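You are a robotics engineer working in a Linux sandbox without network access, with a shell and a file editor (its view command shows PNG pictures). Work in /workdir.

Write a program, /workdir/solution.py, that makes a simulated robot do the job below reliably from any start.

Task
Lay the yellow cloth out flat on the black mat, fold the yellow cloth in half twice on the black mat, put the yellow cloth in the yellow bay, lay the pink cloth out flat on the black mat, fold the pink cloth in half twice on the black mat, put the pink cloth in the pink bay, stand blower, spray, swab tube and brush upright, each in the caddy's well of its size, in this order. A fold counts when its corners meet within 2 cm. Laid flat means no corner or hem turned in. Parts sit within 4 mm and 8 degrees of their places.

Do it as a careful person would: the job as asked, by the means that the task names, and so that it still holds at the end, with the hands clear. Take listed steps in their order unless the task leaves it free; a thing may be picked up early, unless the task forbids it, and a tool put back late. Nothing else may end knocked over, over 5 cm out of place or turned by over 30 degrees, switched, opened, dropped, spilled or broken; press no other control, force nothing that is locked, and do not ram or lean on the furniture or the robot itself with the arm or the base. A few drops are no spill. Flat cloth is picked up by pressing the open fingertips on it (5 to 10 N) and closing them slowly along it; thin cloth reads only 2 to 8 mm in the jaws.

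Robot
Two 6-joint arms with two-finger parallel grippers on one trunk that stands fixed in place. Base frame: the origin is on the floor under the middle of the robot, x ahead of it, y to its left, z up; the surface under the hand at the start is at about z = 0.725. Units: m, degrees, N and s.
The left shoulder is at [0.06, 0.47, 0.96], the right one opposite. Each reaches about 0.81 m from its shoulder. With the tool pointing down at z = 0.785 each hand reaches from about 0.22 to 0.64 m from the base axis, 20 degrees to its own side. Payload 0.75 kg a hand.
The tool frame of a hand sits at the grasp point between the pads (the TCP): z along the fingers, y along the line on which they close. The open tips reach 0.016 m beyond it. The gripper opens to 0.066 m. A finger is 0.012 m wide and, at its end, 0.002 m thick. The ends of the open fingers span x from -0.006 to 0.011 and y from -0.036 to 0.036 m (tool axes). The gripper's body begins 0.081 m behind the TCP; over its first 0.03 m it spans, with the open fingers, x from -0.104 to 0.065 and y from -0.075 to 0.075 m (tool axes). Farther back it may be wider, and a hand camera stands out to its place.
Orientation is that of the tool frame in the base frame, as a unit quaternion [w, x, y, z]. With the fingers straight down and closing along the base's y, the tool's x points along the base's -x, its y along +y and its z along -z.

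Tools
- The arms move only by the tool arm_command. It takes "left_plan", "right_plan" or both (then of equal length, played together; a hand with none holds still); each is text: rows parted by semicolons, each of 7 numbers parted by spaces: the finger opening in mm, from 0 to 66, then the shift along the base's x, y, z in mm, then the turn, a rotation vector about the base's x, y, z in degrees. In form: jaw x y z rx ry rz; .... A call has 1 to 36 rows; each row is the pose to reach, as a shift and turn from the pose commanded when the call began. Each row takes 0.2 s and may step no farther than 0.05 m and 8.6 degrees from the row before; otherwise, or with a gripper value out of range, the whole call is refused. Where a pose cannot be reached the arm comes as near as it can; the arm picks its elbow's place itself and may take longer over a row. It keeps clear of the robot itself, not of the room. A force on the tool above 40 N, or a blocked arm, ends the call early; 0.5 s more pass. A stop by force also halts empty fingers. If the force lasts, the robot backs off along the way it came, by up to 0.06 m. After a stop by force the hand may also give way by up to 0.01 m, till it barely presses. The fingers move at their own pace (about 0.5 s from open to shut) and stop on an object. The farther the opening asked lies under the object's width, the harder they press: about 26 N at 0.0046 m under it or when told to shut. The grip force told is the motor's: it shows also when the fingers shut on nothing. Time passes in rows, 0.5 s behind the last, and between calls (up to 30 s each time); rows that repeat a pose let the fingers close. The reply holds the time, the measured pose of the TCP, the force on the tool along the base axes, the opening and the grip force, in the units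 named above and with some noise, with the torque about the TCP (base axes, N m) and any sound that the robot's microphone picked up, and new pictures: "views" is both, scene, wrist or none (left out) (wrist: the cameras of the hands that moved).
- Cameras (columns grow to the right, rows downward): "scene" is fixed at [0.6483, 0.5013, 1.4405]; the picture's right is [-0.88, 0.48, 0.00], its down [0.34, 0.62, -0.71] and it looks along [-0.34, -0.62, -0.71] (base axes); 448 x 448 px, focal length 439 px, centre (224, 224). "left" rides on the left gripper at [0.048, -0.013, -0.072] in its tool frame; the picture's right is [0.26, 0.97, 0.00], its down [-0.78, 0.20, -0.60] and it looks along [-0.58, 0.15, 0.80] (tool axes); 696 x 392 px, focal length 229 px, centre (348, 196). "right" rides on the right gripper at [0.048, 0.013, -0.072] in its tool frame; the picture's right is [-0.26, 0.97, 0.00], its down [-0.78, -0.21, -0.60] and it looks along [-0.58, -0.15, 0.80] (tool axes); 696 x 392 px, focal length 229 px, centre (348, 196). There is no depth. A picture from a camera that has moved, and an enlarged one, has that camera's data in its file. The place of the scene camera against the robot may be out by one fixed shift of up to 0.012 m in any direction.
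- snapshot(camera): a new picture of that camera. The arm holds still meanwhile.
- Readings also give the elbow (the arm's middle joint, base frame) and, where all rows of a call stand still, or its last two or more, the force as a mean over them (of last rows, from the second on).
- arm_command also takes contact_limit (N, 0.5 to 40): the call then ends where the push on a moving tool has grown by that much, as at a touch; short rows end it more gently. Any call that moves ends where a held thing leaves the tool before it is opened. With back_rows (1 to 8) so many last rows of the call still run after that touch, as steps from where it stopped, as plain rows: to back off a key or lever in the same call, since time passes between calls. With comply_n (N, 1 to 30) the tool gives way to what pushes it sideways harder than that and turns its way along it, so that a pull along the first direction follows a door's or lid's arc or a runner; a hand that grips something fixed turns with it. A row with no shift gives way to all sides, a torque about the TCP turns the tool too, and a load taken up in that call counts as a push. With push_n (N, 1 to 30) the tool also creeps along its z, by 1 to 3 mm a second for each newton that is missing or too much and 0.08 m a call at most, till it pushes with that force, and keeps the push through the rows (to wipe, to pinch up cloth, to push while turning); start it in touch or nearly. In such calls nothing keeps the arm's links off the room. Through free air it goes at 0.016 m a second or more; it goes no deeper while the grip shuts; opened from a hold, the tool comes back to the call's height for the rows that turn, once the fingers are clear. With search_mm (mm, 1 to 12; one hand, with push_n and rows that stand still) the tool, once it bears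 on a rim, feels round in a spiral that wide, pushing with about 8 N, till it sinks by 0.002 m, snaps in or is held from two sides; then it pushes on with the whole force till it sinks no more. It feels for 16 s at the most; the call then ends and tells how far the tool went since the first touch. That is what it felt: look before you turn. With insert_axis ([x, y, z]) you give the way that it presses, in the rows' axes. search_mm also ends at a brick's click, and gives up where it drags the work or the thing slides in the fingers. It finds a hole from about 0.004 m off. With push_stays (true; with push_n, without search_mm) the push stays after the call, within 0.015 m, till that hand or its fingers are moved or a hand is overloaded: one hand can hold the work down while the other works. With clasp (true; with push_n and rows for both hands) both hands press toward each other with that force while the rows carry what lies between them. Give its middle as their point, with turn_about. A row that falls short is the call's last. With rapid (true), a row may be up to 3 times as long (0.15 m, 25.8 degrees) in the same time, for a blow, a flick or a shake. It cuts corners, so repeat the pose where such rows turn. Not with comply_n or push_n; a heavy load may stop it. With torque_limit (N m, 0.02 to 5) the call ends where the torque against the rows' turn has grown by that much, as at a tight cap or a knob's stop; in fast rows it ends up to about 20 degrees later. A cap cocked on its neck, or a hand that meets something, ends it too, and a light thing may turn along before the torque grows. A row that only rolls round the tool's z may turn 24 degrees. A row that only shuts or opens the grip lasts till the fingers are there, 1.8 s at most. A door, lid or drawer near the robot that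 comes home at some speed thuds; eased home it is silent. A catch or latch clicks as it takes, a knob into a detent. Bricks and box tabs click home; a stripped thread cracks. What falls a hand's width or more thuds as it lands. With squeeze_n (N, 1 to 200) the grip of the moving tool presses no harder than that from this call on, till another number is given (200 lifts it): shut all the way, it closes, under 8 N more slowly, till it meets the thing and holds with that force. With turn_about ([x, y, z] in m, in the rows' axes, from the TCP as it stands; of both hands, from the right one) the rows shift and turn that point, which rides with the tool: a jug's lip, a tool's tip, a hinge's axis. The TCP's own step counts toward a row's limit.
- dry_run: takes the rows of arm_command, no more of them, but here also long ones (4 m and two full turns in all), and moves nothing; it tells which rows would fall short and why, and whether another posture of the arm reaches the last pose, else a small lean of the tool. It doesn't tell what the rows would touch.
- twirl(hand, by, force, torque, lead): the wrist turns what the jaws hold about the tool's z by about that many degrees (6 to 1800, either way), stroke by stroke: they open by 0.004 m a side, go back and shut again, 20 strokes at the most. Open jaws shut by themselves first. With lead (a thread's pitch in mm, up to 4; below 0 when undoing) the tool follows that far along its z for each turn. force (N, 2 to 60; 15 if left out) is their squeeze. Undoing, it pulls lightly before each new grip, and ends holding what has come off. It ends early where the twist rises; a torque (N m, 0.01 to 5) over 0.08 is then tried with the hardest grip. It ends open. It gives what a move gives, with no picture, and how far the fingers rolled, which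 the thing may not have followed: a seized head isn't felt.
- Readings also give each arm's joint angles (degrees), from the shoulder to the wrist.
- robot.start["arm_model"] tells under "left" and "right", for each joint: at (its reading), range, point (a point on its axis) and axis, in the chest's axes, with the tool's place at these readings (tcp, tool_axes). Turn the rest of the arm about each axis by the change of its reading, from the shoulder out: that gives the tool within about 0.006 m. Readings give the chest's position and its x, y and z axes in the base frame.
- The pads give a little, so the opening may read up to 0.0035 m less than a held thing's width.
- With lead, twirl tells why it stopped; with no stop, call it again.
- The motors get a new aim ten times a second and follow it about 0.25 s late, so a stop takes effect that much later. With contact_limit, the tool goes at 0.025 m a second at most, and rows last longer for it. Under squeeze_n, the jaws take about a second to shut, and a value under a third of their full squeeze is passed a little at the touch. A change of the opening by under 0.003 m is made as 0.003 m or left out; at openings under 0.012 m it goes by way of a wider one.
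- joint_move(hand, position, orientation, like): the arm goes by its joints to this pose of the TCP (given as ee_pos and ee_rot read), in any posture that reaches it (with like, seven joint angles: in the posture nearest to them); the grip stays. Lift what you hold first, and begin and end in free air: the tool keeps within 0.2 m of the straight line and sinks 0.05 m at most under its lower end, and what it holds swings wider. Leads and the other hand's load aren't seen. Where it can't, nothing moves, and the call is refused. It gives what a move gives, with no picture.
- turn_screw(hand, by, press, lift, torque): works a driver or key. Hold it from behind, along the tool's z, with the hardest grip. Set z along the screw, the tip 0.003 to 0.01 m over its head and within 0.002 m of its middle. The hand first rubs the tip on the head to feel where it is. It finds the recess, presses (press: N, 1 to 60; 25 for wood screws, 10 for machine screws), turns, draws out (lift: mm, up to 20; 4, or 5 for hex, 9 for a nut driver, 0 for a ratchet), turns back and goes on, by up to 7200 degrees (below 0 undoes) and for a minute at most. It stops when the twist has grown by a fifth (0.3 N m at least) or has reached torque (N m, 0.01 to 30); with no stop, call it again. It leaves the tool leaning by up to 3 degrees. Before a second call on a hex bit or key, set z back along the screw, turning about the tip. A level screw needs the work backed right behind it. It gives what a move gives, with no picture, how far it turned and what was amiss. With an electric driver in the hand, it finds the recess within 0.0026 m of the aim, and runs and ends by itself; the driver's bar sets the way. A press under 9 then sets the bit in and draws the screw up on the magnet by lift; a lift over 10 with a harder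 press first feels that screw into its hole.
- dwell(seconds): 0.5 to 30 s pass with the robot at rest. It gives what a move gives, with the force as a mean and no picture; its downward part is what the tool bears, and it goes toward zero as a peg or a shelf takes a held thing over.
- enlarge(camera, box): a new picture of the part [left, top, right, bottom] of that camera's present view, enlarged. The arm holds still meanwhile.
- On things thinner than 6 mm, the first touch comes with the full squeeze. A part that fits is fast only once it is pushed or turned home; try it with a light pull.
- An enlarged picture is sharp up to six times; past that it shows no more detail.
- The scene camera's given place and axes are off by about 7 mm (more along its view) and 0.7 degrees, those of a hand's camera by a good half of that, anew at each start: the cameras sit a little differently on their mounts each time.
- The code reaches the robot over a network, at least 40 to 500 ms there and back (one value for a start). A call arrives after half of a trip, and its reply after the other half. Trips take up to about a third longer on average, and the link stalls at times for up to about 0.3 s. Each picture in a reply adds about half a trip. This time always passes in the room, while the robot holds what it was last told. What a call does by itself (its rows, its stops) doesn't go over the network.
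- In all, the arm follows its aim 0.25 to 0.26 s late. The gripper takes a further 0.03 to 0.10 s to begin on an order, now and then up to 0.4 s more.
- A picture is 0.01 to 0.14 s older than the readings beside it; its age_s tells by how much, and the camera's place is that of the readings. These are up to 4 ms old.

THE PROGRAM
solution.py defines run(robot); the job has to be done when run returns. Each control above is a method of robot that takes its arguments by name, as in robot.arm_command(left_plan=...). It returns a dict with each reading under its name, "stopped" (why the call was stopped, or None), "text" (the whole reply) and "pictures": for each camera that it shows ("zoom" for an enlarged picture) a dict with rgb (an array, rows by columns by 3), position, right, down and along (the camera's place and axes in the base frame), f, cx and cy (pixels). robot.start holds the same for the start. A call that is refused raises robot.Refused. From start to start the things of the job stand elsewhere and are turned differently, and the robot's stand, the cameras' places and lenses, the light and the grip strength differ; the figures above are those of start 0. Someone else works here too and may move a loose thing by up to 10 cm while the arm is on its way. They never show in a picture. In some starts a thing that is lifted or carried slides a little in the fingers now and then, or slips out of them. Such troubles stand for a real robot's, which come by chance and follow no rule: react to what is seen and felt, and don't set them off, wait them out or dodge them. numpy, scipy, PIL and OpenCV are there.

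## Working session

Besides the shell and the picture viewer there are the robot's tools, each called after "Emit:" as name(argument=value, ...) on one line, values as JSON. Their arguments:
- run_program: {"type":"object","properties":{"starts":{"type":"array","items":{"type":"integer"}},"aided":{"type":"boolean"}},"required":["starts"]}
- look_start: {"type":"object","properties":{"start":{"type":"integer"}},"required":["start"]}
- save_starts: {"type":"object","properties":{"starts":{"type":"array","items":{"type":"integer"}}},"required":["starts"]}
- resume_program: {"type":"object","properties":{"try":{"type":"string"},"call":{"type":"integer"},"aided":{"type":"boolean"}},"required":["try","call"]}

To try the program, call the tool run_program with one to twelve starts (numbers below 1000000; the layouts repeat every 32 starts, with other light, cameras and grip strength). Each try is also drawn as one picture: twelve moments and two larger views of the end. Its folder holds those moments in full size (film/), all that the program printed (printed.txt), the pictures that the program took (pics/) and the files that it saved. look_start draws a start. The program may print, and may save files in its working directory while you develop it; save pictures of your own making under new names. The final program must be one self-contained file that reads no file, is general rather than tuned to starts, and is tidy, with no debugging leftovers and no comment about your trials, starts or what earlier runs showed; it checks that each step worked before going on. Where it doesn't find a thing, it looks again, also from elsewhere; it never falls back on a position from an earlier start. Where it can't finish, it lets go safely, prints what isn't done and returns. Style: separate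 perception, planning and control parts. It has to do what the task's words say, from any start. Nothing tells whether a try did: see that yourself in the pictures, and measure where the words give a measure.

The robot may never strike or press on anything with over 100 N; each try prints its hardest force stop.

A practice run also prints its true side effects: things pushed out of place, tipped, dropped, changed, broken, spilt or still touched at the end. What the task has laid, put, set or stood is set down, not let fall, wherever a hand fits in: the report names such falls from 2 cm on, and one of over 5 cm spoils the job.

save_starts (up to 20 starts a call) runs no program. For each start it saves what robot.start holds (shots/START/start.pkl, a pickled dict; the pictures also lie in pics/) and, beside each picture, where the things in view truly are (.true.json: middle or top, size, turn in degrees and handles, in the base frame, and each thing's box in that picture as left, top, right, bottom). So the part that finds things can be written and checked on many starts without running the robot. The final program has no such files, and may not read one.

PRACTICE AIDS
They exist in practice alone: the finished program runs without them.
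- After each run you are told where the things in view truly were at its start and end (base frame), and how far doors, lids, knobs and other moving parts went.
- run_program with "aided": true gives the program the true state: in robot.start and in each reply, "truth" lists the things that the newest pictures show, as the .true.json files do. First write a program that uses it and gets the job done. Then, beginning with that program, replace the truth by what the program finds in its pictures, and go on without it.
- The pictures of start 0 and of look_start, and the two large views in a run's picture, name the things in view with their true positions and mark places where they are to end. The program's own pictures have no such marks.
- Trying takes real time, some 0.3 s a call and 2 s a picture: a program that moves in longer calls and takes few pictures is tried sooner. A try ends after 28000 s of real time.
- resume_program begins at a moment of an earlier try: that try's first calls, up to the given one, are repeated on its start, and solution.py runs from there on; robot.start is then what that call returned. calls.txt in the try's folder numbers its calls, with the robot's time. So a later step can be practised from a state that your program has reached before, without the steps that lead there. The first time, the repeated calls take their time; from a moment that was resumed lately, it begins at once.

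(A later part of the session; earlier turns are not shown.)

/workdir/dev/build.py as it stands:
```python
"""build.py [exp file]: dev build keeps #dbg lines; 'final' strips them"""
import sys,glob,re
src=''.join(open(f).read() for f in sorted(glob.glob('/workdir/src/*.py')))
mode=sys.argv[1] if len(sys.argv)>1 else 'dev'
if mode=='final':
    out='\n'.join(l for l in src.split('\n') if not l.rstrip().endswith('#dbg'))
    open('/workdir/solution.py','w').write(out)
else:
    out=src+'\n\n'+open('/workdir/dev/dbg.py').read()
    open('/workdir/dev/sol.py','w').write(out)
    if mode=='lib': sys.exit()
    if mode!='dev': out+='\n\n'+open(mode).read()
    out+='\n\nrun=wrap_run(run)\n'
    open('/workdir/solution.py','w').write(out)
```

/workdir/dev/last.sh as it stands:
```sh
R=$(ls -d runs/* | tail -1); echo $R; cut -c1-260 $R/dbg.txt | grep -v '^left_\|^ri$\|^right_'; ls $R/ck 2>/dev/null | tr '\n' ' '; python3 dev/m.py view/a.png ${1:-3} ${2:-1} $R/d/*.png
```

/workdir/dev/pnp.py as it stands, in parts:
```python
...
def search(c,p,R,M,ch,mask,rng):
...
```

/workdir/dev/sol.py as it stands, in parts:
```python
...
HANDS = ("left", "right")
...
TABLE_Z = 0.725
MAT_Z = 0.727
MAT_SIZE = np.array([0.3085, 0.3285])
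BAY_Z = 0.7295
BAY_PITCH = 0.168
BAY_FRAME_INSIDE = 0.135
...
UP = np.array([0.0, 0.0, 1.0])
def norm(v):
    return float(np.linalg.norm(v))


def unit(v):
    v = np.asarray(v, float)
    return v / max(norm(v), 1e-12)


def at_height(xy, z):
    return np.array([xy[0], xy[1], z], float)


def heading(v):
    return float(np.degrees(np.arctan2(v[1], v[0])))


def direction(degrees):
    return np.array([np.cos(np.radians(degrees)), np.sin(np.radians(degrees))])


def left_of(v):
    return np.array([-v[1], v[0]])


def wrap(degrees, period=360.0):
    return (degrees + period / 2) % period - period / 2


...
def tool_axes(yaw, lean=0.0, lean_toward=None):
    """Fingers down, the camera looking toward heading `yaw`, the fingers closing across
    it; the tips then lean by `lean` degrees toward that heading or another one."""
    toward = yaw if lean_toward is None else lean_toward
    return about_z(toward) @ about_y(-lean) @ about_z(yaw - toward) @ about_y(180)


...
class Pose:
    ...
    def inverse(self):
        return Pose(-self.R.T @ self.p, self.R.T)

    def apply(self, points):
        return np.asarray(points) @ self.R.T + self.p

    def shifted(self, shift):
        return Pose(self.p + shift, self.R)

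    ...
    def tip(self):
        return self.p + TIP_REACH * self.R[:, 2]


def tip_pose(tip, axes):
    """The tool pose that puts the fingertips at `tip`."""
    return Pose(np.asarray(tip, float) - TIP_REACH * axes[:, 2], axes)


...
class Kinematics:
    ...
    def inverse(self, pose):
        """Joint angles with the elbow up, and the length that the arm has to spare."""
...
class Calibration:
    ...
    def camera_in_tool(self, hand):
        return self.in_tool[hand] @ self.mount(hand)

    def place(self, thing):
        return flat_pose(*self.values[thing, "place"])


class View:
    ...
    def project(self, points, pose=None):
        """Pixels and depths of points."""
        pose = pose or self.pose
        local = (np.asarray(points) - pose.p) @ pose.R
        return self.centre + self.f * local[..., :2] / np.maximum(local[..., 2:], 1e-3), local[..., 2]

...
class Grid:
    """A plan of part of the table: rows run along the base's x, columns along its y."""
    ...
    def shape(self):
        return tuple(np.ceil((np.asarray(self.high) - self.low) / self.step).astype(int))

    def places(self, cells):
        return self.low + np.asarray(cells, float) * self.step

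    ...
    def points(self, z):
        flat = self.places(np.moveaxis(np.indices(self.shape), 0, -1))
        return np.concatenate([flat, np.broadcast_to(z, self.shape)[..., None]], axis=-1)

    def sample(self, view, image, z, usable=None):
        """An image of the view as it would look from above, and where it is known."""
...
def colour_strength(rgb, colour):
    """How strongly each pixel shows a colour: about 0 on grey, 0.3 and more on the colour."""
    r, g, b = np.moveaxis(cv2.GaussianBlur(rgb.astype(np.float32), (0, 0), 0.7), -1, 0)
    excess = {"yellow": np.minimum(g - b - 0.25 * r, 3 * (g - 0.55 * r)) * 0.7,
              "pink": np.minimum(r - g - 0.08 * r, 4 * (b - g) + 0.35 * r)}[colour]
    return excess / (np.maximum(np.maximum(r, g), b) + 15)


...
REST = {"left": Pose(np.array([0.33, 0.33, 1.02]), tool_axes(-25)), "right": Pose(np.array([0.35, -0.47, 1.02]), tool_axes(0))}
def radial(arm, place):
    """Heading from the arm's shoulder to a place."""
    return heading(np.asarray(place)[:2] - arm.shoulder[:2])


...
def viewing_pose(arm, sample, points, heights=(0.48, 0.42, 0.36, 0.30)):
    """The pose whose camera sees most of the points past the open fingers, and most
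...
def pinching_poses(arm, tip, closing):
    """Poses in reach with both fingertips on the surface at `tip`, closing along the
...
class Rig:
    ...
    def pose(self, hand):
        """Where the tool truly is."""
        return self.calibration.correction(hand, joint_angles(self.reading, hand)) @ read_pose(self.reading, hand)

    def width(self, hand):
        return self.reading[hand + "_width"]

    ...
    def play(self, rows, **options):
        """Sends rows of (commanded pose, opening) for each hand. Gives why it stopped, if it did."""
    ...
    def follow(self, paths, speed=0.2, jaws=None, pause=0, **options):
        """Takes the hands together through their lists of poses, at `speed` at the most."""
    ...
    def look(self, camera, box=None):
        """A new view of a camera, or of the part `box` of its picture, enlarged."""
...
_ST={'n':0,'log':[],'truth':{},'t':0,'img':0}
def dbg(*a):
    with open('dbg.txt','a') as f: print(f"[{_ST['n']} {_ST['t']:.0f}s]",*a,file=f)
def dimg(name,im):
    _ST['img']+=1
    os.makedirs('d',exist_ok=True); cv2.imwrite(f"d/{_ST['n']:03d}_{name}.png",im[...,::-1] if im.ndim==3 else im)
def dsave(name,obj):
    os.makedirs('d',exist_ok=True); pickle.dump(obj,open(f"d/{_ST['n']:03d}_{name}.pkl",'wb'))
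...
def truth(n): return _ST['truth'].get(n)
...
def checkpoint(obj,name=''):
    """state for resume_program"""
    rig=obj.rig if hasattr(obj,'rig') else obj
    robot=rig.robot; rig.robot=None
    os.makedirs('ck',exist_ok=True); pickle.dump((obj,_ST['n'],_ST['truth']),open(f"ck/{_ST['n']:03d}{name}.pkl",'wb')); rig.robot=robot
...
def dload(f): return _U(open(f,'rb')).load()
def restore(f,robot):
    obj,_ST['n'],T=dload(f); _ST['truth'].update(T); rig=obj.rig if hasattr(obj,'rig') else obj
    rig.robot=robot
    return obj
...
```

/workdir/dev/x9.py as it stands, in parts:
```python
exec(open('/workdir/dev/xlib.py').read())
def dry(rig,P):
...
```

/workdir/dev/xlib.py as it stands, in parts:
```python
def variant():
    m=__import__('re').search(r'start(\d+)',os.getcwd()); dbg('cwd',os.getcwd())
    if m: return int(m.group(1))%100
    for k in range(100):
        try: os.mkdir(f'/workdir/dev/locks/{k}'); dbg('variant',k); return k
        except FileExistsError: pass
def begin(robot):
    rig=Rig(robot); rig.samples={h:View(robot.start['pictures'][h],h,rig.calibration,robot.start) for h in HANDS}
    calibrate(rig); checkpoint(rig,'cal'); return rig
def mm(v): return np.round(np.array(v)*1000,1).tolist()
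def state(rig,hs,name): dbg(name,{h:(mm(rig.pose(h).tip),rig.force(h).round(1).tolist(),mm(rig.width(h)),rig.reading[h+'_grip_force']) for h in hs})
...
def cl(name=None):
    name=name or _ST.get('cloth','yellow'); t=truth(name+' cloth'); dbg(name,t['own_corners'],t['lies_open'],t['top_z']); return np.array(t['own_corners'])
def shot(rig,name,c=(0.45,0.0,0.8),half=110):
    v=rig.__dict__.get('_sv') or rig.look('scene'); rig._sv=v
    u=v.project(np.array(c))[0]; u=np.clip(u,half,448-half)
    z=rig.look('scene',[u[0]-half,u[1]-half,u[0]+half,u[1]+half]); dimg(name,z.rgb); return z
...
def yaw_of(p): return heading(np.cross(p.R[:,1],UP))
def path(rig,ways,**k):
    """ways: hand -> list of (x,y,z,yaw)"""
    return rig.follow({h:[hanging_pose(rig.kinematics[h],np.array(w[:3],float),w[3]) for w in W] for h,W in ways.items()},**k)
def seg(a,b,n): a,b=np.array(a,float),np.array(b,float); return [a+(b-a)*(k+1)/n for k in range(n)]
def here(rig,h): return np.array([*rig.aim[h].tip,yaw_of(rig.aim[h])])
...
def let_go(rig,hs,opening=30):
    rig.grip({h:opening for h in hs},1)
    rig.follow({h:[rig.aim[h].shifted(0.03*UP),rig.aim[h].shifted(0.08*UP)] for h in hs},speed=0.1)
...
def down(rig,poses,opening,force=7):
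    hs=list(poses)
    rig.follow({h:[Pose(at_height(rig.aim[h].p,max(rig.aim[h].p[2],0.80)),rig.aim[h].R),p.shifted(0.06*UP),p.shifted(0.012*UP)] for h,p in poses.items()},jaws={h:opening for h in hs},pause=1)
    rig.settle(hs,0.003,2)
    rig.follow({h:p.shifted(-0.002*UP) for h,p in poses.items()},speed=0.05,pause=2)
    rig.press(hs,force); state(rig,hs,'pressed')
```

```bash
cd /workdir; cat > src/b_perception2.py <<'E'


# --------------------------------------------------------------------------------------
# Perception: the cloths
# --------------------------------------------------------------------------------------
@dataclass
class Corner:
    """A convex point of a silhouette, with the directions in which its two edges leave it."""

    point: np.ndarray
    ahead: np.ndarray
    behind: np.ndarray
    crookedness: float
    index: int

    @property
    def inward(self):
        return unit(self.ahead + self.behind)

    @property
    def angle(self):
        return float(np.degrees(np.arccos(np.clip(self.ahead @ self.behind, -1, 1))))


def fit_line(points):
    """Middle, direction (from the first point to the last) and scatter of points on a line."""
    middle = points.mean(axis=0)
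    _, spread, axes = np.linalg.svd(points - middle, full_matrices=False)
    return middle, axes[0] * np.sign(axes[0] @ (points[-1] - points[0])), spread[1] / np.sqrt(len(points))


def crossing(a, along_a, b, along_b):
    return a + along_a * np.linalg.lstsq(np.stack([along_a, -along_b], axis=1), b - a, rcond=None)[0][0]


class Silhouette:
    """The shape of a cloth seen from above. Its rim runs anticlockwise, a point each mm."""

    def __init__(self, grid, mask, known):
        self.grid, self.mask = grid, mask
        cells = max(cv2.findContours(mask.astype(np.uint8), cv2.RETR_EXTERNAL, cv2.CHAIN_APPROX_NONE)[0], key=len)[:, 0, ::-1]
        unknown = cv2.dilate(np.pad(~known, 1, constant_values=True).astype(np.uint8), np.ones((7, 7), np.uint8))[1:-1, 1:-1]
        self.hidden = float(unknown[cells[:, 0], cells[:, 1]].sum() * grid.step)
        rim = ndimage.gaussian_filter1d(grid.places(cells), 1.5, axis=0, mode="wrap")
        if np.sum(rim[:, 0] * np.roll(rim[:, 1], -1) - rim[:, 1] * np.roll(rim[:, 0], -1)) < 0:
            rim = rim[::-1]
        run = np.concatenate([[0], np.cumsum(np.linalg.norm(np.diff(rim, axis=0), axis=1))])
        self.rim = np.stack([np.interp(np.arange(0, run[-1], 0.001), run, rim[:, k]) for k in (0, 1)], axis=1)
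        self.area = float(mask.sum() * grid.step ** 2)
        self.centre = grid.places(np.argwhere(mask).mean(axis=0))
        self.corners = self.find_corners()

    def stretch(self, first, last):
        """The rim's points from one index to another, in that order."""
        return self.rim[np.arange(first, last, 1 if last > first else -1) % len(self.rim)]

    def find_corners(self, arm=22):
        ahead, behind = np.roll(self.rim, -arm, axis=0) - self.rim, self.rim - np.roll(self.rim, arm, axis=0)
        bend = np.arctan2(behind[:, 0] * ahead[:, 1] - behind[:, 1] * ahead[:, 0], (behind * ahead).sum(axis=1))
        peaks = (bend == ndimage.maximum_filter1d(bend, 2 * arm + 1, mode="wrap")) & (bend > np.radians(24))
        corners = []
        for index in np.flatnonzero(peaks):
            (a, ahead, off_a), (b, behind, off_b) = (fit_line(self.stretch(index + 5 * way, index + 40 * way)) for way in (1, -1))
            point = crossing(a, ahead, b, behind)
            blunt = norm(point - self.rim[index])
            corners.append(Corner(point if blunt < 0.005 else self.rim[index], ahead, behind,
                                  max(off_a, off_b, 0.2 * blunt), int(index)))
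        return corners

    def covers(self, places):
        cells = np.moveaxis(self.grid.cells(places), -1, 0)
        return ndimage.map_coordinates(self.mask.astype(np.uint8), cells.reshape(2, -1), order=0).reshape(cells.shape[1:]) > 0

    def section(self, place, along, reach):
        """From where to where the cloth lies on a line through `place`, within `reach` of it."""
        steps = np.arange(-reach, reach, 0.001)
        runs, count = ndimage.label(self.covers(place + steps[:, None] * along))
        if not count:
            return 0.0, 0.0
        run = steps[runs == runs[np.where(runs > 0, np.abs(steps), np.inf).argmin()]]
        return float(run[0]), float(run[-1])

    def extent(self, along):
        return float((self.rim @ along).min()), float((self.rim @ along).max())


def cloth_silhouette(view, colour, grid, z=CLOTH_Z, barred=None):
    """The largest patch of the colour outside the barred cells, or None."""
    strength, known = grid.sample(view, colour_strength(view.rgb, colour), z)
    mask = (strength > 0.14) & known & (True if barred is None else ~barred)
    mask = ndimage.binary_fill_holes(cv2.morphologyEx(mask.astype(np.uint8), cv2.MORPH_OPEN, np.ones((3, 3), np.uint8)))
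    patches, count = ndimage.label(mask)
    sizes = ndimage.sum(mask, patches, range(1, count + 1)) * grid.step ** 2
    if not count or sizes.max() < 0.003:
        return None
    return Silhouette(grid, patches == 1 + sizes.argmax(), known)
E
python3 - <<'E'
p='/workdir/src/a_geometry.py'; s=open(p).read()
s=s.replace("BAY_Z = 0.7295\n","CLOTH_Z = 0.729\nBAY_Z = 0.7295\n")
open(p,'w').write(s)
E
cat >> dev/xlib.py <<'E'
def draw(S,view,name,marks=()):
    g=S.grid; im,k=g.sample(view,view.rgb,CLOTH_Z); im[~k]//=3; im=im.copy()
    P=lambda p: tuple(int(round(v)) for v in g.cells(p)[::-1])
    for c in S.corners:
        for d in (c.ahead,c.behind): cv2.line(im,P(c.point),P(c.point+0.02*d),(0,120,255),1)
        cv2.putText(im,f'{c.angle:.0f}/{c.crookedness*1000:.1f}',P(c.point-0.012*c.inward+[0,-0.015]),0,0.33,(0,200,255),1)
    t=truth(_ST.get('cloth','yellow')+' cloth')
    if t:
        for i,c in enumerate(t['own_corners']): cv2.circle(im,P(c),3,(0,255,0),1); cv2.putText(im,str(i),P(np.array(c[:2])+0.006),0,0.4,(0,255,0),1)
    for a,b in marks: cv2.line(im,P(a),P(b),(255,0,0),2)
    dimg(name,im)
def caddy_mask(rig,g):
    loc=rig.calibration.place('caddy').inverse().apply(g.points(0.0))
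    return (np.abs(loc[...,0])<0.175)&(np.abs(loc[...,1])<0.095)
def see(rig,centre,h,name,colour=None,half=0.22,cover=0.16):
    colour=colour or _ST.get('cloth','yellow'); centre=np.array(centre)[:2]
    pts=np.array([at_height(centre+cover*np.array([a,b]),MAT_Z) for a in np.linspace(-1,1,7) for b in np.linspace(-1,1,7)])
    P=viewing_pose(rig.kinematics[h],rig.samples[h],pts); o='left' if h=='right' else 'right'
    up=lambda h: Pose(at_height(rig.aim[h].p,max(rig.aim[h].p[2],0.85)),rig.aim[h].R)
    rig.follow({h:[up(h),P],o:[up(o),REST[o]]},jaws={h:66},pause=2)
    g=Grid(centre-half,centre+half,0.001)
    u=rig.samples[h].project(g.points(MAT_Z)[::20,::20],rig.pose(h)@rig.calibration.camera_in_tool(h))[0].reshape(-1,2); lo=np.clip(u.min(0),0,[696,392]); hi=np.clip(u.max(0),0,[696,392])
    z=rig.look(h,[*lo,*hi]); S=cloth_silhouette(z,colour,g,barred=caddy_mask(rig,g)); S.view=z
    dsave(name,(z,g,dict(_ST['truth']))); dbg('see',name,'area %.2f hidden %.3f'%(S.area/0.0625,S.hidden))
    if truth(colour+' cloth'): cl()
    return S
def close(rig,hs,opening,shift=None):
    steps=list(np.arange(opening-7,11,-7.))+[0]; shift=shift or {h:np.zeros(3) for h in hs}
    rig.play({h:[(rig.commanded[h].shifted(shift[h]*(1-j/opening)),j) for j in steps] for h in hs})
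    for h in hs: rig.aim[h]=rig.aim[h].shifted(shift[h])
    state(rig,hs,'shut')
def surface(rig,xy):
    loc=rig.calibration.place('mat').inverse().apply(at_height(xy,0))
    return MAT_Z if np.all(np.abs(loc[:2])<MAT_SIZE/2) else TABLE_Z
def tips(pose,w): return (pose.tip-pose.R[:,1]*w/2000)[:2],(pose.tip+pose.R[:,1]*w/2000)[:2]
def corner_grip(rig,h,S,point,inward,opening=45):
    for d in np.arange(0.022,0.05,0.002):
        a,b=S.section(point+d*inward,left_of(inward),0.04)
        if b-a>=opening/1000: break
    xy=point+d*inward+left_of(inward)*(a+b)/2
    P=pinching_poses(rig.kinematics[h],at_height(xy,surface(rig,xy)),heading(inward)+90)
    return P[0] if P else None
def lift_check(rig,hs):
    rig.follow({h:rig.aim[h].shifted(0.04*UP) for h in hs},speed=0.08); state(rig,hs,'lifted')
    return all(rig.width(h)>0.0008 for h in hs)
def near_yaw(arm,tip,yaw):
    r=radial(arm,tip); return r+wrap(yaw-r)
def one_hand(rig,h,pose,body,start,end,hang,twist=0,opening=45):
    """body: direction from the grip to the cloth's body"""
    arm=rig.kinematics[h]
    down(rig,{h:pose},opening); close(rig,[h],opening)
    if not lift_check(rig,[h]): let_go(rig,[h],45); return False
    a=here(rig,h); a[3]=near_yaw(arm,a,a[3]); start,end=np.array(start),np.array(end)
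    yaw=near_yaw(arm,(start+end)/2,a[3]+heading(start-end)-heading(body)+twist); r=radial(arm,(start+end)/2)
    yaw=r+np.clip(yaw-r,-135,135); dbg('yaw',a[3],yaw)
    top=np.array([*(0.6*a[:2]+0.4*start),MAT_Z+hang,(a[3]+yaw)/2]); s=np.array([*start,MAT_Z+hang-0.01,yaw]); e=np.array([*end,MAT_Z+0.018,yaw])
    path(rig,{h:seg(a,top,3)+seg(top,s,2)},pause=4); state(rig,[h],'hang')
    path(rig,{h:seg(s,e,8)},speed=0.2); state(rig,[h],'laid'); let_go(rig,[h],45); return True
def edge_grips(rig,S,A,B,opening=45,inset=0.015,outer=0.0,least=0):
    """A,B rim points, body on the left of A->B"""
    along=unit(B-A); n=left_of(along); G=[]
    for p,u in ((A,along),(B,-along)):
        for d in np.arange(inset,0.06,0.002):
            a,b=S.section(p+d*u+0.02*n,n,0.05)
            if b-a>=0.032: break
        mid=min(a-outer+opening/2000,(a+b)/2) if b-a<opening/1000 else a-outer+opening/2000
        G.append(p+d*u+(0.02+mid)*n)
    G.sort(key=lambda p:-p[1]); poses={}
    for h,xy in zip(HANDS,G):
        arm=rig.kinematics[h]; tip=at_height(xy,surface(rig,xy)); P=pinching_poses(arm,tip,heading(n))
        if not P: dbg('no grip',h,xy); return None
        p=P[0][1]; lean=np.degrees(np.arccos(-p.R[2,2]))
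        if lean<least: p=tip_pose(tip,tool_axes(yaw_of(p),least))
        poses[h]=p; dbg(h,'grip',xy,'yaw %.0f lean %.0f'%(yaw_of(p),max(lean,least)))
    return poses,n
def spread(rig,poses,n,start,end,slack=0.004,opening=45,hang=0.275,lean=14,shift=0.0):
    """lays with the held edge along y; start,end: middles"""
    down(rig,poses,opening); close(rig,HANDS,opening,{h:at_height(n*shift,0) for h in HANDS})
    if not lift_check(rig,HANDS): let_go(rig,HANDS,45); return False
    A={h:here(rig,h) for h in HANDS}; m0=(A['left']+A['right'])[:2]/2; v=(A['left']-A['right'])[:2]; gap=norm(v)-slack; h0=heading(v)
    def at(m,z,hd):
        out={}
        for h,sg in zip(HANDS,(1,-1)):
            arm=rig.kinematics[h]; tip=at_height(m+sg*gap/2*direction(hd),z)
            for l in range(lean,81,2):
                p=tip_pose(tip,tool_axes(A[h][3]+hd-h0,l,radial(arm,tip)))
                if arm.inverse(p)[1]>0.015: break
            out[h]=p
        return out
    def go(W,**k): Q=[at(w[:2],w[2],w[3]) for w in W]; return rig.follow({h:[q[h] for q in Q] for h in HANDS},**k)
    a=np.array([*m0,A['left'][2],h0]); s=np.array([*start,MAT_Z+hang,90]); top=np.array([*(0.4*m0+0.6*np.array(start)),MAT_Z+hang+0.01,(h0+90)/2]); e=np.array([*end,MAT_Z+0.012,90])
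    go(seg(a,top,4)+seg(top,s,2),speed=0.15,pause=5); state(rig,HANDS,'hang'); shot(rig,'hang2',at_height(start,0.88),120)
    go(seg(s,e,8),speed=0.15,pause=1); state(rig,HANDS,'laid'); let_go(rig,HANDS,45); return True
E
cat > dev/x10.py <<'E'
exec(open('/workdir/dev/xlib.py').read())
def run(robot):
    V=variant(); colour='yellow' if V%2==0 else 'pink'; _ST['cloth']=colour; twist=[0,180,90][(V//2)%3]; dbg('VARIANT',colour,twist)
    rig=begin(robot); mat=rig.calibration.values['mat','place'][:2]
    S=see(rig,mat+([0.03,0.24] if colour=='yellow' else [-0.03,0.36]),'left','init')
    O=cloth_silhouette(S.view,'pink' if colour=='yellow' else 'yellow',S.grid)
    C=[]
    for c in S.corners:
        g=corner_grip(rig,'left',S,c.point,unit(unit(S.centre-c.point)+c.inward))
        if g and np.linalg.norm(O.rim-g[1].tip[:2],axis=1).min()>0.045: C.append((norm(c.point-S.centre)-0.002*g[0],c,g[1]))
    _,c,p=max(C,key=lambda e:e[0]); draw(S,S.view,'init',[tips(p,45)])
    end=(0.44,0.10) if colour=='yellow' else (0.33,0.03)
    start=(0.37,-0.13) if colour=='yellow' else (0.33,-0.13)
    if colour=='pink':
        end=(0.50,-0.02); start=(0.31,-0.10)
    if not one_hand(rig,'left',p,c.inward,start,end,0.35): return
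    S=see(rig,(np.array(start)+end)/2,'right','comet'); checkpoint(rig)
    c=max(S.corners,key=lambda c:norm(c.point-end)); g=corner_grip(rig,'right',S,c.point,c.inward); draw(S,S.view,'comet',[tips(g[1],45)])
    start=(0.35,0.09); end=(0.46,-0.21)
    if not one_hand(rig,'right',g[1],c.inward,start,end,0.36,twist): return
    S=see(rig,(0.41,-0.07),'right','kite',cover=0.17); checkpoint(rig)
    C=min(S.corners,key=lambda c:norm(c.point-end)); T=max(S.corners,key=lambda c:norm(c.point-end))
    ax=unit(T.point-C.point); far=-left_of(ax); rel=S.rim-C.point; ok=(np.linalg.norm(rel,axis=1)>0.22)&(np.linalg.norm(rel,axis=1)<0.28)
    Vp=S.rim[np.where(ok,rel@far,-1).argmax()]
    G=edge_grips(rig,S,C.point,Vp,least=12); draw(S,S.view,'kite',[tips(p,45) for p in G[0].values()] if G else [])
    if not G or not spread(rig,*G,(0.30,-0.02),(0.56,-0.02)): return
    S=see(rig,(0.43,-0.02),'right','half'); checkpoint(rig)
    cs=S.corners; pairs=[(a,b) for a in cs for b in cs if a is not b and left_of(b.point-a.point)@(S.centre-a.point)>0 and left_of(unit(b.point-a.point))[0]>0.6]
    a,b=min(pairs,key=lambda e:abs(norm(e[0].point-e[1].point)-0.245)+0.0005*(abs(e[0].angle-90)+abs(e[1].angle-90)))
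    G=edge_grips(rig,S,a.point,b.point,least=12); draw(S,S.view,'half',[tips(p,45) for p in G[0].values()] if G else [])
    if not G or not spread(rig,*G,(0.58,mat[1]+0.06),(mat[0]-0.12,mat[1]+0.03)): return
    S=see(rig,mat+[-0.01,0.03],'right','flat'); draw(S,S.view,'flat'); checkpoint(rig)
E
python3 dev/build.py dev/x10.py; cat > dev/t4.py <<'E'
import sys,pickle,time; sys.path.insert(0,'/workdir/dev')
from sol import *
import sol; exec(open('/workdir/dev/xlib.py').read(),sol.__dict__)
os.chdir('/tmp')
V,T=dload('/workdir/runs/012_start102/d/101_laid.pkl'); z=V[0][1]; g=Grid(np.array([0.25,-0.15]),np.array([0.7,0.3]),0.001)
S=cloth_silhouette(z,'yellow',g); print(S.area,S.hidden,[(c.point,c.angle) for c in S.corners]); sol.draw(S,z,'t')
rig=restore('/workdir/runs/012_start102/ck/101.pkl',None)
for c in S.corners: print(sol.corner_grip(rig,'left',S,c.point,c.inward))
E
python3 dev/t4.py | cut -c1-400 | head -8
```

```text
0.028763999999999998 0.0 [(array([0.3161, 0.032 ]), 92.5262811146754), (array([ 0.4665, -0.0035]), 13.798858922309519), (array([0.4987, 0.004 ]), 139.53689979012006), (array([0.6047, 0.1088]), 161.25796228144696), (array([0.6216, 0.1463]), 57.473410280567094), (array([0.5848, 0.1488]), 59.666368187984936), (array([0.4382, 0.1344]), 146.90820280428827), (array([0.3414, 0.0874]), 134.43910632454225)
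(7.8030974349245925, Pose(p=array([0.3367, 0.0398, 0.743 ]), R=array([[-0.9349, -0.3549,  0.    ],
       [-0.3549,  0.9349,  0.    ],
       [-0.    ,  0.    , -1.    ]])))
(11.351269898458089, Pose(p=array([ 0.4148, -0.0035,  0.7429]), R=array([[-0.9945, -0.0087,  0.1045],
       [-0.0087,  1.    ,  0.0009],
       [-0.1045,  0.    , -0.9945]])))
(14.179715564905063, Pose(p=array([0.4895, 0.0277, 0.7427]), R=array([[-0.3705,  0.9255,  0.0788],
```

```bash
cd /workdir; cat > dev/t4.py <<'E'
import sys,pickle,time; sys.path.insert(0,'/workdir/dev')
from sol import *
ims=[]
for f,col,c in (('012_start102/d/101_laid','yellow',(0.47,0.07)),('010_start101/d/044_init','yellow',(0.47,0.15)),('010_start105/d/044_init','pink',(0.45,0.2)),('010_start102/d/044_init','pink',(0.45,0.2))):
    V,T=dload(f'/workdir/runs/{f}.pkl'); z=V[0][1]; g=Grid(np.array(c)-0.2,np.array(c)+0.2,0.001)
    st,k=g.sample(z,colour_strength(z.rgb,col),CLOTH_Z); im,_=g.sample(z,z.rgb,CLOTH_Z)
    v=np.repeat(np.clip(st*400+60,0,255).astype(np.uint8)[...,None],3,2); v[np.abs(st-0.14)<0.015]=(255,0,0)
    ims.append(np.vstack([im[:400,:400],v[:400,:400]])); print(np.percentile(st[st>0.05],[5,25,50,75,95]),np.percentile(st[st<0.05],[5,50,95,99]))
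cv2.imwrite('/workdir/view/a.png',np.hstack(ims)[...,::-1])
E
python3 dev/t4.py
```

```text
[0.1157 0.1929 0.2194 0.2297 0.2345] [-0.2153 -0.1059 -0.0956 -0.0465]
[0.1023 0.1746 0.2126 0.2352 0.2438] [-0.208  -0.092  -0.0654 -0.0123]
[0.2677 0.3352 0.3418 0.3467 0.3555] [-1.9217 -0.1172 -0.0462 -0.0339]
[0.2152 0.3369 0.3576 0.3635 0.369 ] [-1.808  -0.0235 -0.0102 -0.0039]
```

View /workdir/view/a.png

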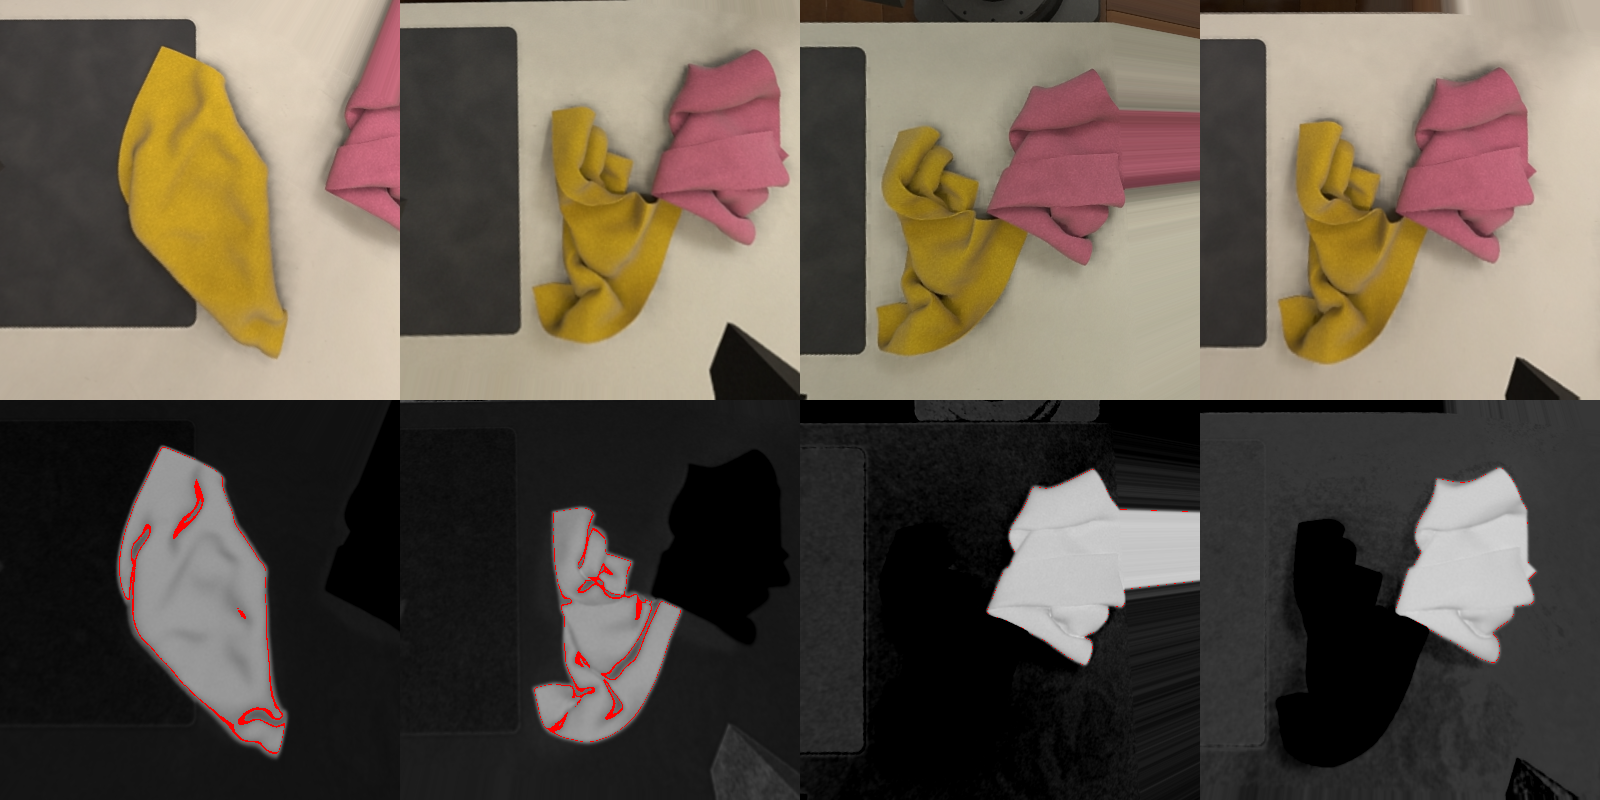

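```bash
cd /workdir; python3 - <<'E'
p='/workdir/src/b_perception2.py'; s=open(p).read()
s=s[:s.index('def cloth_silhouette')]+'''def largest_patch(mask):
    mask = ndimage.binary_fill_holes(cv2.morphologyEx(mask.astype(np.uint8), cv2.MORPH_OPEN, np.ones((3, 3), np.uint8)))
    patches, count = ndimage.label(mask)
    return patches == 1 + np.bincount(patches.ravel(), minlength=2)[1:].argmax()


def cloth_silhouette(view, colour, grid, z=CLOTH_Z, barred=False):
    """The largest patch of the colour outside the barred cells, or None."""
    strength, known = grid.sample(view, colour_strength(view.rgb, colour), z)
    allowed = known & ~np.asarray(barred)
    core = largest_patch((strength > 0.12) & allowed)
    if core.sum() * grid.step ** 2 < 0.003:
        return None
    distance = ndimage.distance_transform_edt(~core) * grid.step
    around = np.median(np.clip(strength[(distance > 0.005) & (distance < 0.015)], -0.12, 0.05))
    mask = (strength > (np.median(strength[core]) + around) / 2) & allowed & (distance < 0.02)
    return Silhouette(grid, largest_patch(mask), known)
'''
open(p,'w').write(s)
E
python3 dev/build.py dev/x10.py
cat > dev/runs.py <<'E'
"""runs.py NNN [grep] : dbg of all starts of a run + montage rows"""
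import sys,glob,re,cv2,numpy as np,os
n=sys.argv[1]; pat=sys.argv[2] if len(sys.argv)>2 else '.'; ipat=sys.argv[3] if len(sys.argv)>3 else '.'; sc=float(sys.argv[4]) if len(sys.argv)>4 else 0.7
rows=[]
for r in sorted(glob.glob(f'/workdir/runs/{n}_*'),key=lambda r:int(r.split('start')[-1])):
    if len(sys.argv)>5 and r.split('start')[-1] not in sys.argv[5].split(','): continue
    print('==',os.path.basename(r))
    if os.path.exists(r+'/dbg.txt'):
        for l in open(r+'/dbg.txt'):
            if re.search(pat,l) and not re.search(r'\] (cwd|mat |caddy |left \d+ \[|right \d+ \[)|^(left_|right_|ri$|time)',l): print(l.rstrip()[:230].replace("'",""))
    ims=[]
    for f in sorted(glob.glob(r+'/d/*.png')):
        if not re.search(ipat,os.path.basename(f)): continue
        im=cv2.imread(f); k=440*sc/im.shape[0]; im=cv2.resize(im,None,fx=k,fy=k,interpolation=cv2.INTER_AREA)[:int(440*sc)-1]
        cv2.putText(im,r.split('start')[-1]+' '+os.path.basename(f)[:-4],(2,11),0,0.4,(255,255,0),1); ims.append(im)
    if ims: rows.append(np.hstack(ims))
if rows:
    W=max(r.shape[1] for r in rows); lim=max(W,1900); out=[]; cur=None
    for r in rows:
        if cur is not None and cur.shape[1]+r.shape[1]<=lim: cur=np.hstack([cur,r])
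        else:
            if cur is not None: out.append(cur)
            cur=r
    out.append(cur); W=max(r.shape[1] for r in out)
    cv2.imwrite('/workdir/view/a.png',np.vstack([np.pad(r,((0,0),(0,W-r.shape[1]),(0,0))) for r in out]))
E
```

```text
(no output)
```

Emit:
run_program(starts=[200,201,202,203,204,205], aided=true)

```text
start 200: the program ran to its end; ended at 181 s after 97 calls; force stops 0; side effects: none; picture: runs/014_start200/film.png
truly, at the start (base frame, m): yellow cloth middle [0.483, 0.14, 0.74], its own corners [[0.381, 0.099, 0.726], [0.451, 0.147, 0.726], [0.557, 0.076, 0.727], [0.478, 0.23, 0.727]], 29% lying open; black mat top [0.45, -0.1, 0.727], turned -90.0 degrees; yellow bay top [0.396, -0.37, 0.729], turned -90.0 degrees; pink cloth middle [0.42, 0.264, 0.741], its own corners [[0.429, 0.337, 0.726], [0.504, 0.282, 0.726], [0.403, 0.32, 0.729], [0.329, 0.294, 0.726]], 27% lying open; pink bay top [0.564, -0.37, 0.729], turned -90.0 degrees; air blower middle [0.302, -0.55, 0.777], turned -26.0 degrees; screen spray middle [0.397, -0.565, 0.777], turned 86.0 degrees; swab tube middle [0.486, -0.576, 0.764], turned -156.0 degrees; dusting brush middle [0.591, -0.569, 0.769], turned -117.0 degrees; cleaning caddy middle [0.48, -0.395, 0.739], turned -90.0 degrees
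truly, at the end (base frame, m): yellow cloth middle [0.42, -0.065, 0.736], its own corners [[0.326, 0.046, 0.728], [0.322, -0.187, 0.738], [0.525, -0.184, 0.729], [0.523, 0.061, 0.737]], 74% lying open; black mat top [0.45, -0.1, 0.727], turned -90.0 degrees; yellow bay top [0.396, -0.37, 0.729], turned -90.0 degrees; pink cloth middle [0.42, 0.263, 0.741], its own corners [[0.429, 0.337, 0.726], [0.506, 0.282, 0.726], [0.404, 0.322, 0.729], [0.329, 0.294, 0.726]], 27% lying open; pink bay top [0.564, -0.37, 0.729], turned -90.0 degrees; air blower middle [0.302, -0.55, 0.777], turned -26.0 degrees; screen spray middle [0.397, -0.565, 0.777], turned 86.0 degrees; swab tube middle [0.486, -0.576, 0.764], turned -156.0 degrees; dusting brush middle [0.591, -0.569, 0.769], turned -117.0 degrees; array drive middle [0.365, 0.473, 0.783], turned -90.0 degrees; array drive middle [0.365, 0.501, 0.783], turned -90.0 degrees; array drive middle [0.365, 0.529, 0.783], turned -90.0 degrees; array drive middle [0.365, 0.557, 0.783], turned -90.0 degrees; drive rack middle [0.365, 0.515, 0.74], turned -90.0 degrees

start 201: the program ran to its end; ended at 169 s after 90 calls; force stops 0; side effects: none; picture: runs/014_start201/film.png
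truly, at the start (base frame, m): yellow cloth middle [0.483, 0.14, 0.74], its own corners [[0.381, 0.099, 0.726], [0.451, 0.147, 0.726], [0.557, 0.076, 0.727], [0.478, 0.23, 0.727]], 29% lying open; black mat top [0.45, -0.1, 0.727], turned -90.0 degrees; yellow bay top [0.396, -0.37, 0.729], turned -90.0 degrees; pink cloth middle [0.42, 0.264, 0.741], its own corners [[0.429, 0.337, 0.726], [0.504, 0.282, 0.726], [0.403, 0.32, 0.729], [0.329, 0.294, 0.726]], 27% lying open; pink bay top [0.564, -0.37, 0.729], turned -90.0 degrees; air blower middle [0.419, -0.57, 0.777], turned 112.0 degrees; screen spray middle [0.324, -0.563, 0.777], turned 31.0 degrees; swab tube middle [0.695, -0.516, 0.764], turned -17.0 degrees; dusting brush middle [0.491, -0.55, 0.769], turned -118.0 degrees; cleaning caddy middle [0.48, -0.395, 0.739], turned -90.0 degrees
truly, at the end (base frame, m): yellow cloth middle [0.484, 0.14, 0.74], its own corners [[0.379, 0.096, 0.726], [0.451, 0.147, 0.726], [0.559, 0.076, 0.727], [0.478, 0.23, 0.727]], 29% lying open; black mat top [0.45, -0.1, 0.727], turned -90.0 degrees; yellow bay top [0.396, -0.37, 0.729], turned -90.0 degrees; pink cloth middle [0.495, 0.012, 0.735], its own corners [[0.351, -0.052, 0.728], [0.587, -0.117, 0.742], [0.503, 0.047, 0.728], [0.415, 0.055, 0.746]], 59% lying open; pink bay top [0.564, -0.37, 0.729], turned -90.0 degrees; air blower middle [0.419, -0.57, 0.777], turned 112.0 degrees; screen spray middle [0.324, -0.563, 0.777], turned 31.0 degrees; swab tube middle [0.695, -0.516, 0.764], turned -17.0 degrees; dusting brush middle [0.491, -0.55, 0.769], turned -118.0 degrees; array drive middle [0.365, 0.473, 0.783], turned -90.0 degrees; array drive middle [0.365, 0.501, 0.783], turned -90.0 degrees; array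 drive middle [0.365, 0.529, 0.783], turned -90.0 degrees; array drive middle [0.365, 0.557, 0.783], turned -90.0 degrees; memory module middle [0.484, 0.459, 0.748], turned -90.0 degrees; drive rack middle [0.365, 0.515, 0.74], turned -90.0 degrees; boot stick middle [0.52, 0.458, 0.753], turned -90.0 degrees

start 202: the program ran to its end; ended at 134 s after 77 calls; force stops 1, the hardest at 40 N; side effects: none; picture: runs/014_start202/film.png
truly, at the start (base frame, m): yellow cloth middle [0.483, 0.14, 0.74], its own corners [[0.381, 0.099, 0.726], [0.451, 0.147, 0.726], [0.557, 0.076, 0.727], [0.478, 0.23, 0.727]], 29% lying open; black mat top [0.45, -0.1, 0.727], turned -90.0 degrees; yellow bay top [0.396, -0.37, 0.729], turned -90.0 degrees; pink cloth middle [0.42, 0.264, 0.741], its own corners [[0.429, 0.337, 0.726], [0.504, 0.282, 0.726], [0.403, 0.32, 0.729], [0.329, 0.294, 0.726]], 27% lying open; pink bay top [0.564, -0.37, 0.729], turned -90.0 degrees; air blower middle [0.367, -0.578, 0.777], turned 75.0 degrees; screen spray middle [0.456, -0.548, 0.777], turned 31.0 degrees; swab tube middle [0.64, -0.583, 0.764], turned 139.0 degrees; dusting brush middle [0.564, -0.54, 0.769], turned -112.0 degrees
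truly, at the end (base frame, m): yellow cloth middle [0.433, -0.128, 0.741], its own corners [[0.383, -0.05, 0.745], [0.33, -0.11, 0.748], [0.467, -0.185, 0.739], [0.422, -0.084, 0.732]], 37% lying open; black mat top [0.45, -0.1, 0.727], turned -90.0 degrees; yellow bay top [0.396, -0.37, 0.729], turned -90.0 degrees; pink cloth middle [0.42, 0.264, 0.741], its own corners [[0.429, 0.337, 0.726], [0.505, 0.282, 0.726], [0.403, 0.32, 0.729], [0.329, 0.294, 0.726]], 27% lying open; pink bay top [0.564, -0.37, 0.729], turned -90.0 degrees; air blower middle [0.367, -0.578, 0.777], turned 75.0 degrees; swab tube middle [0.64, -0.583, 0.764], turned 139.0 degrees; dusting brush middle [0.564, -0.54, 0.769], turned -112.0 degrees; cleaning caddy middle [0.48, -0.395, 0.739], turned -90.0 degrees

start 203: the program ran to its end; ended at 124 s after 70 calls; force stops 0; side effects: none; picture: runs/014_start203/film.png
truly, at the start (base frame, m): yellow cloth middle [0.483, 0.14, 0.74], its own corners [[0.381, 0.099, 0.726], [0.451, 0.147, 0.726], [0.557, 0.076, 0.727], [0.478, 0.23, 0.727]], 29% lying open; black mat top [0.45, -0.1, 0.727], turned -90.0 degrees; yellow bay top [0.396, -0.37, 0.729], turned -90.0 degrees; pink cloth middle [0.42, 0.263, 0.741], its own corners [[0.429, 0.337, 0.726], [0.504, 0.282, 0.726], [0.403, 0.32, 0.729], [0.329, 0.294, 0.726]], 27% lying open; pink bay top [0.564, -0.37, 0.729], turned -90.0 degrees; air blower middle [0.614, -0.567, 0.777], turned -119.0 degrees; screen spray middle [0.35, -0.553, 0.777], turned -146.0 degrees; swab tube middle [0.298, -0.563, 0.764], turned 87.0 degrees; dusting brush middle [0.409, -0.559, 0.769], turned -85.0 degrees; cleaning caddy middle [0.48, -0.396, 0.739], turned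 -90.0 degrees; array drive middle [0.365, 0.473, 0.783], turned -90.0 degrees
truly, at the end (base frame, m): yellow cloth middle [0.483, 0.14, 0.74], its own corners [[0.381, 0.099, 0.726], [0.451, 0.147, 0.726], [0.557, 0.076, 0.727], [0.478, 0.23, 0.727]], 29% lying open; black mat top [0.45, -0.1, 0.727], turned -90.0 degrees; yellow bay top [0.396, -0.37, 0.729], turned -90.0 degrees; pink cloth middle [0.464, -0.181, 0.741], its own corners [[0.439, -0.062, 0.741], [0.483, -0.209, 0.747], [0.438, -0.202, 0.728], [0.438, -0.111, 0.728]], 24% lying open; pink bay top [0.564, -0.37, 0.729], turned -90.0 degrees; air blower middle [0.614, -0.567, 0.777], turned -119.0 degrees; screen spray middle [0.35, -0.553, 0.777], turned -146.0 degrees; swab tube middle [0.298, -0.563, 0.764], turned 87.0 degrees; dusting brush middle [0.409, -0.559, 0.769], turned -85.0 degrees; array drive middle [0.365, 0.473, 0.783], turned -90.0 degrees; array drive middle [0.365, 0.501, 0.783], turned -90.0 degrees; array drive middle [0.365, 0.529, 0.783], turned -90.0 degrees; array drive middle [0.365, 0.557, 0.783], turned -90.0 degrees; memory module middle [0.484, 0.459, 0.748], turned -90.0 degrees; drive rack middle [0.365, 0.515, 0.74], turned -90.0 degrees; boot stick middle [0.52, 0.458, 0.753], turned -90.0 degrees

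start 204: the program ran to its end; ended at 170 s after 77 calls; force stops 0; side effects: none; picture: runs/014_start204/film.png
truly, at the start (base frame, m): yellow cloth middle [0.483, 0.14, 0.74], its own corners [[0.381, 0.099, 0.726], [0.451, 0.147, 0.726], [0.557, 0.076, 0.727], [0.478, 0.23, 0.727]], 29% lying open; black mat top [0.45, -0.1, 0.727], turned -90.0 degrees; yellow bay top [0.396, -0.37, 0.729], turned -90.0 degrees; pink cloth middle [0.42, 0.263, 0.741], its own corners [[0.429, 0.337, 0.726], [0.504, 0.282, 0.726], [0.403, 0.32, 0.729], [0.329, 0.294, 0.726]], 27% lying open; pink bay top [0.564, -0.37, 0.729], turned -90.0 degrees; air blower middle [0.34, -0.567, 0.777], turned -23.0 degrees; screen spray middle [0.666, -0.569, 0.777], turned -28.0 degrees; swab tube middle [0.572, -0.577, 0.764], turned 156.0 degrees; dusting brush middle [0.455, -0.54, 0.769], turned -109.0 degrees; cleaning caddy middle [0.48, -0.396, 0.739], turned -90.0 degrees
truly, at the end (base frame, m): yellow cloth middle [0.41, -0.132, 0.739], its own corners [[0.292, -0.074, 0.728], [0.408, -0.036, 0.728], [0.475, -0.172, 0.738], [0.493, -0.128, 0.733]], 38% lying open; black mat top [0.45, -0.1, 0.727], turned -90.0 degrees; yellow bay top [0.396, -0.37, 0.729], turned -90.0 degrees; pink cloth middle [0.42, 0.263, 0.741], its own corners [[0.429, 0.337, 0.726], [0.505, 0.282, 0.726], [0.403, 0.32, 0.729], [0.329, 0.294, 0.726]], 27% lying open; pink bay top [0.564, -0.37, 0.729], turned -90.0 degrees; screen spray middle [0.666, -0.569, 0.777], turned -28.0 degrees; swab tube middle [0.572, -0.577, 0.764], turned 156.0 degrees; dusting brush middle [0.455, -0.54, 0.769], turned -109.0 degrees; cleaning caddy middle [0.48, -0.396, 0.739], turned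 -90.0 degrees

start 205: the program ran to its end; ended at 187 s after 83 calls; force stops 0; side effects: none; picture: runs/014_start205/film.png
truly, at the start (base frame, m): yellow cloth middle [0.433, 0.14, 0.74], its own corners [[0.331, 0.099, 0.726], [0.401, 0.147, 0.726], [0.507, 0.076, 0.727], [0.428, 0.23, 0.727]], 29% lying open; black mat top [0.4, -0.1, 0.727], turned -90.0 degrees; yellow bay top [0.346, -0.37, 0.729], turned -90.0 degrees; pink cloth middle [0.37, 0.263, 0.741], its own corners [[0.379, 0.337, 0.726], [0.454, 0.282, 0.726], [0.353, 0.32, 0.729], [0.279, 0.294, 0.726]], 27% lying open; pink bay top [0.514, -0.37, 0.729], turned -90.0 degrees; air blower middle [0.326, -0.569, 0.777], turned 165.0 degrees; screen spray middle [0.449, -0.595, 0.777], turned -116.0 degrees; swab tube middle [0.551, -0.581, 0.764], turned -5.0 degrees; dusting brush middle [0.481, -0.538, 0.769], turned -103.0 degrees; cleaning caddy middle [0.43, -0.396, 0.739], turned -90.0 degrees
truly, at the end (base frame, m): yellow cloth middle [0.433, 0.14, 0.74], its own corners [[0.331, 0.097, 0.727], [0.401, 0.147, 0.726], [0.508, 0.076, 0.727], [0.429, 0.23, 0.727]], 30% lying open; black mat top [0.4, -0.1, 0.727], turned -90.0 degrees; yellow bay top [0.346, -0.37, 0.729], turned -90.0 degrees; pink cloth middle [0.414, -0.071, 0.738], its own corners [[0.449, -0.014, 0.728], [0.483, -0.229, 0.738], [0.346, -0.061, 0.728], [0.363, 0.075, 0.726]], 37% lying open; pink bay top [0.514, -0.37, 0.729], turned -90.0 degrees; air blower middle [0.326, -0.569, 0.777], turned 165.0 degrees; swab tube middle [0.551, -0.581, 0.764], turned -5.0 degrees; dusting brush middle [0.481, -0.538, 0.769], turned -103.0 degrees; cleaning caddy middle [0.43, -0.396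, 0.739], turned -90.0 degrees; memory module middle [0.434, 0.459, 0.748], turned -90.0 degrees; boot stick middle [0.47, 0.458, 0.753], turned -90.0 degrees
```

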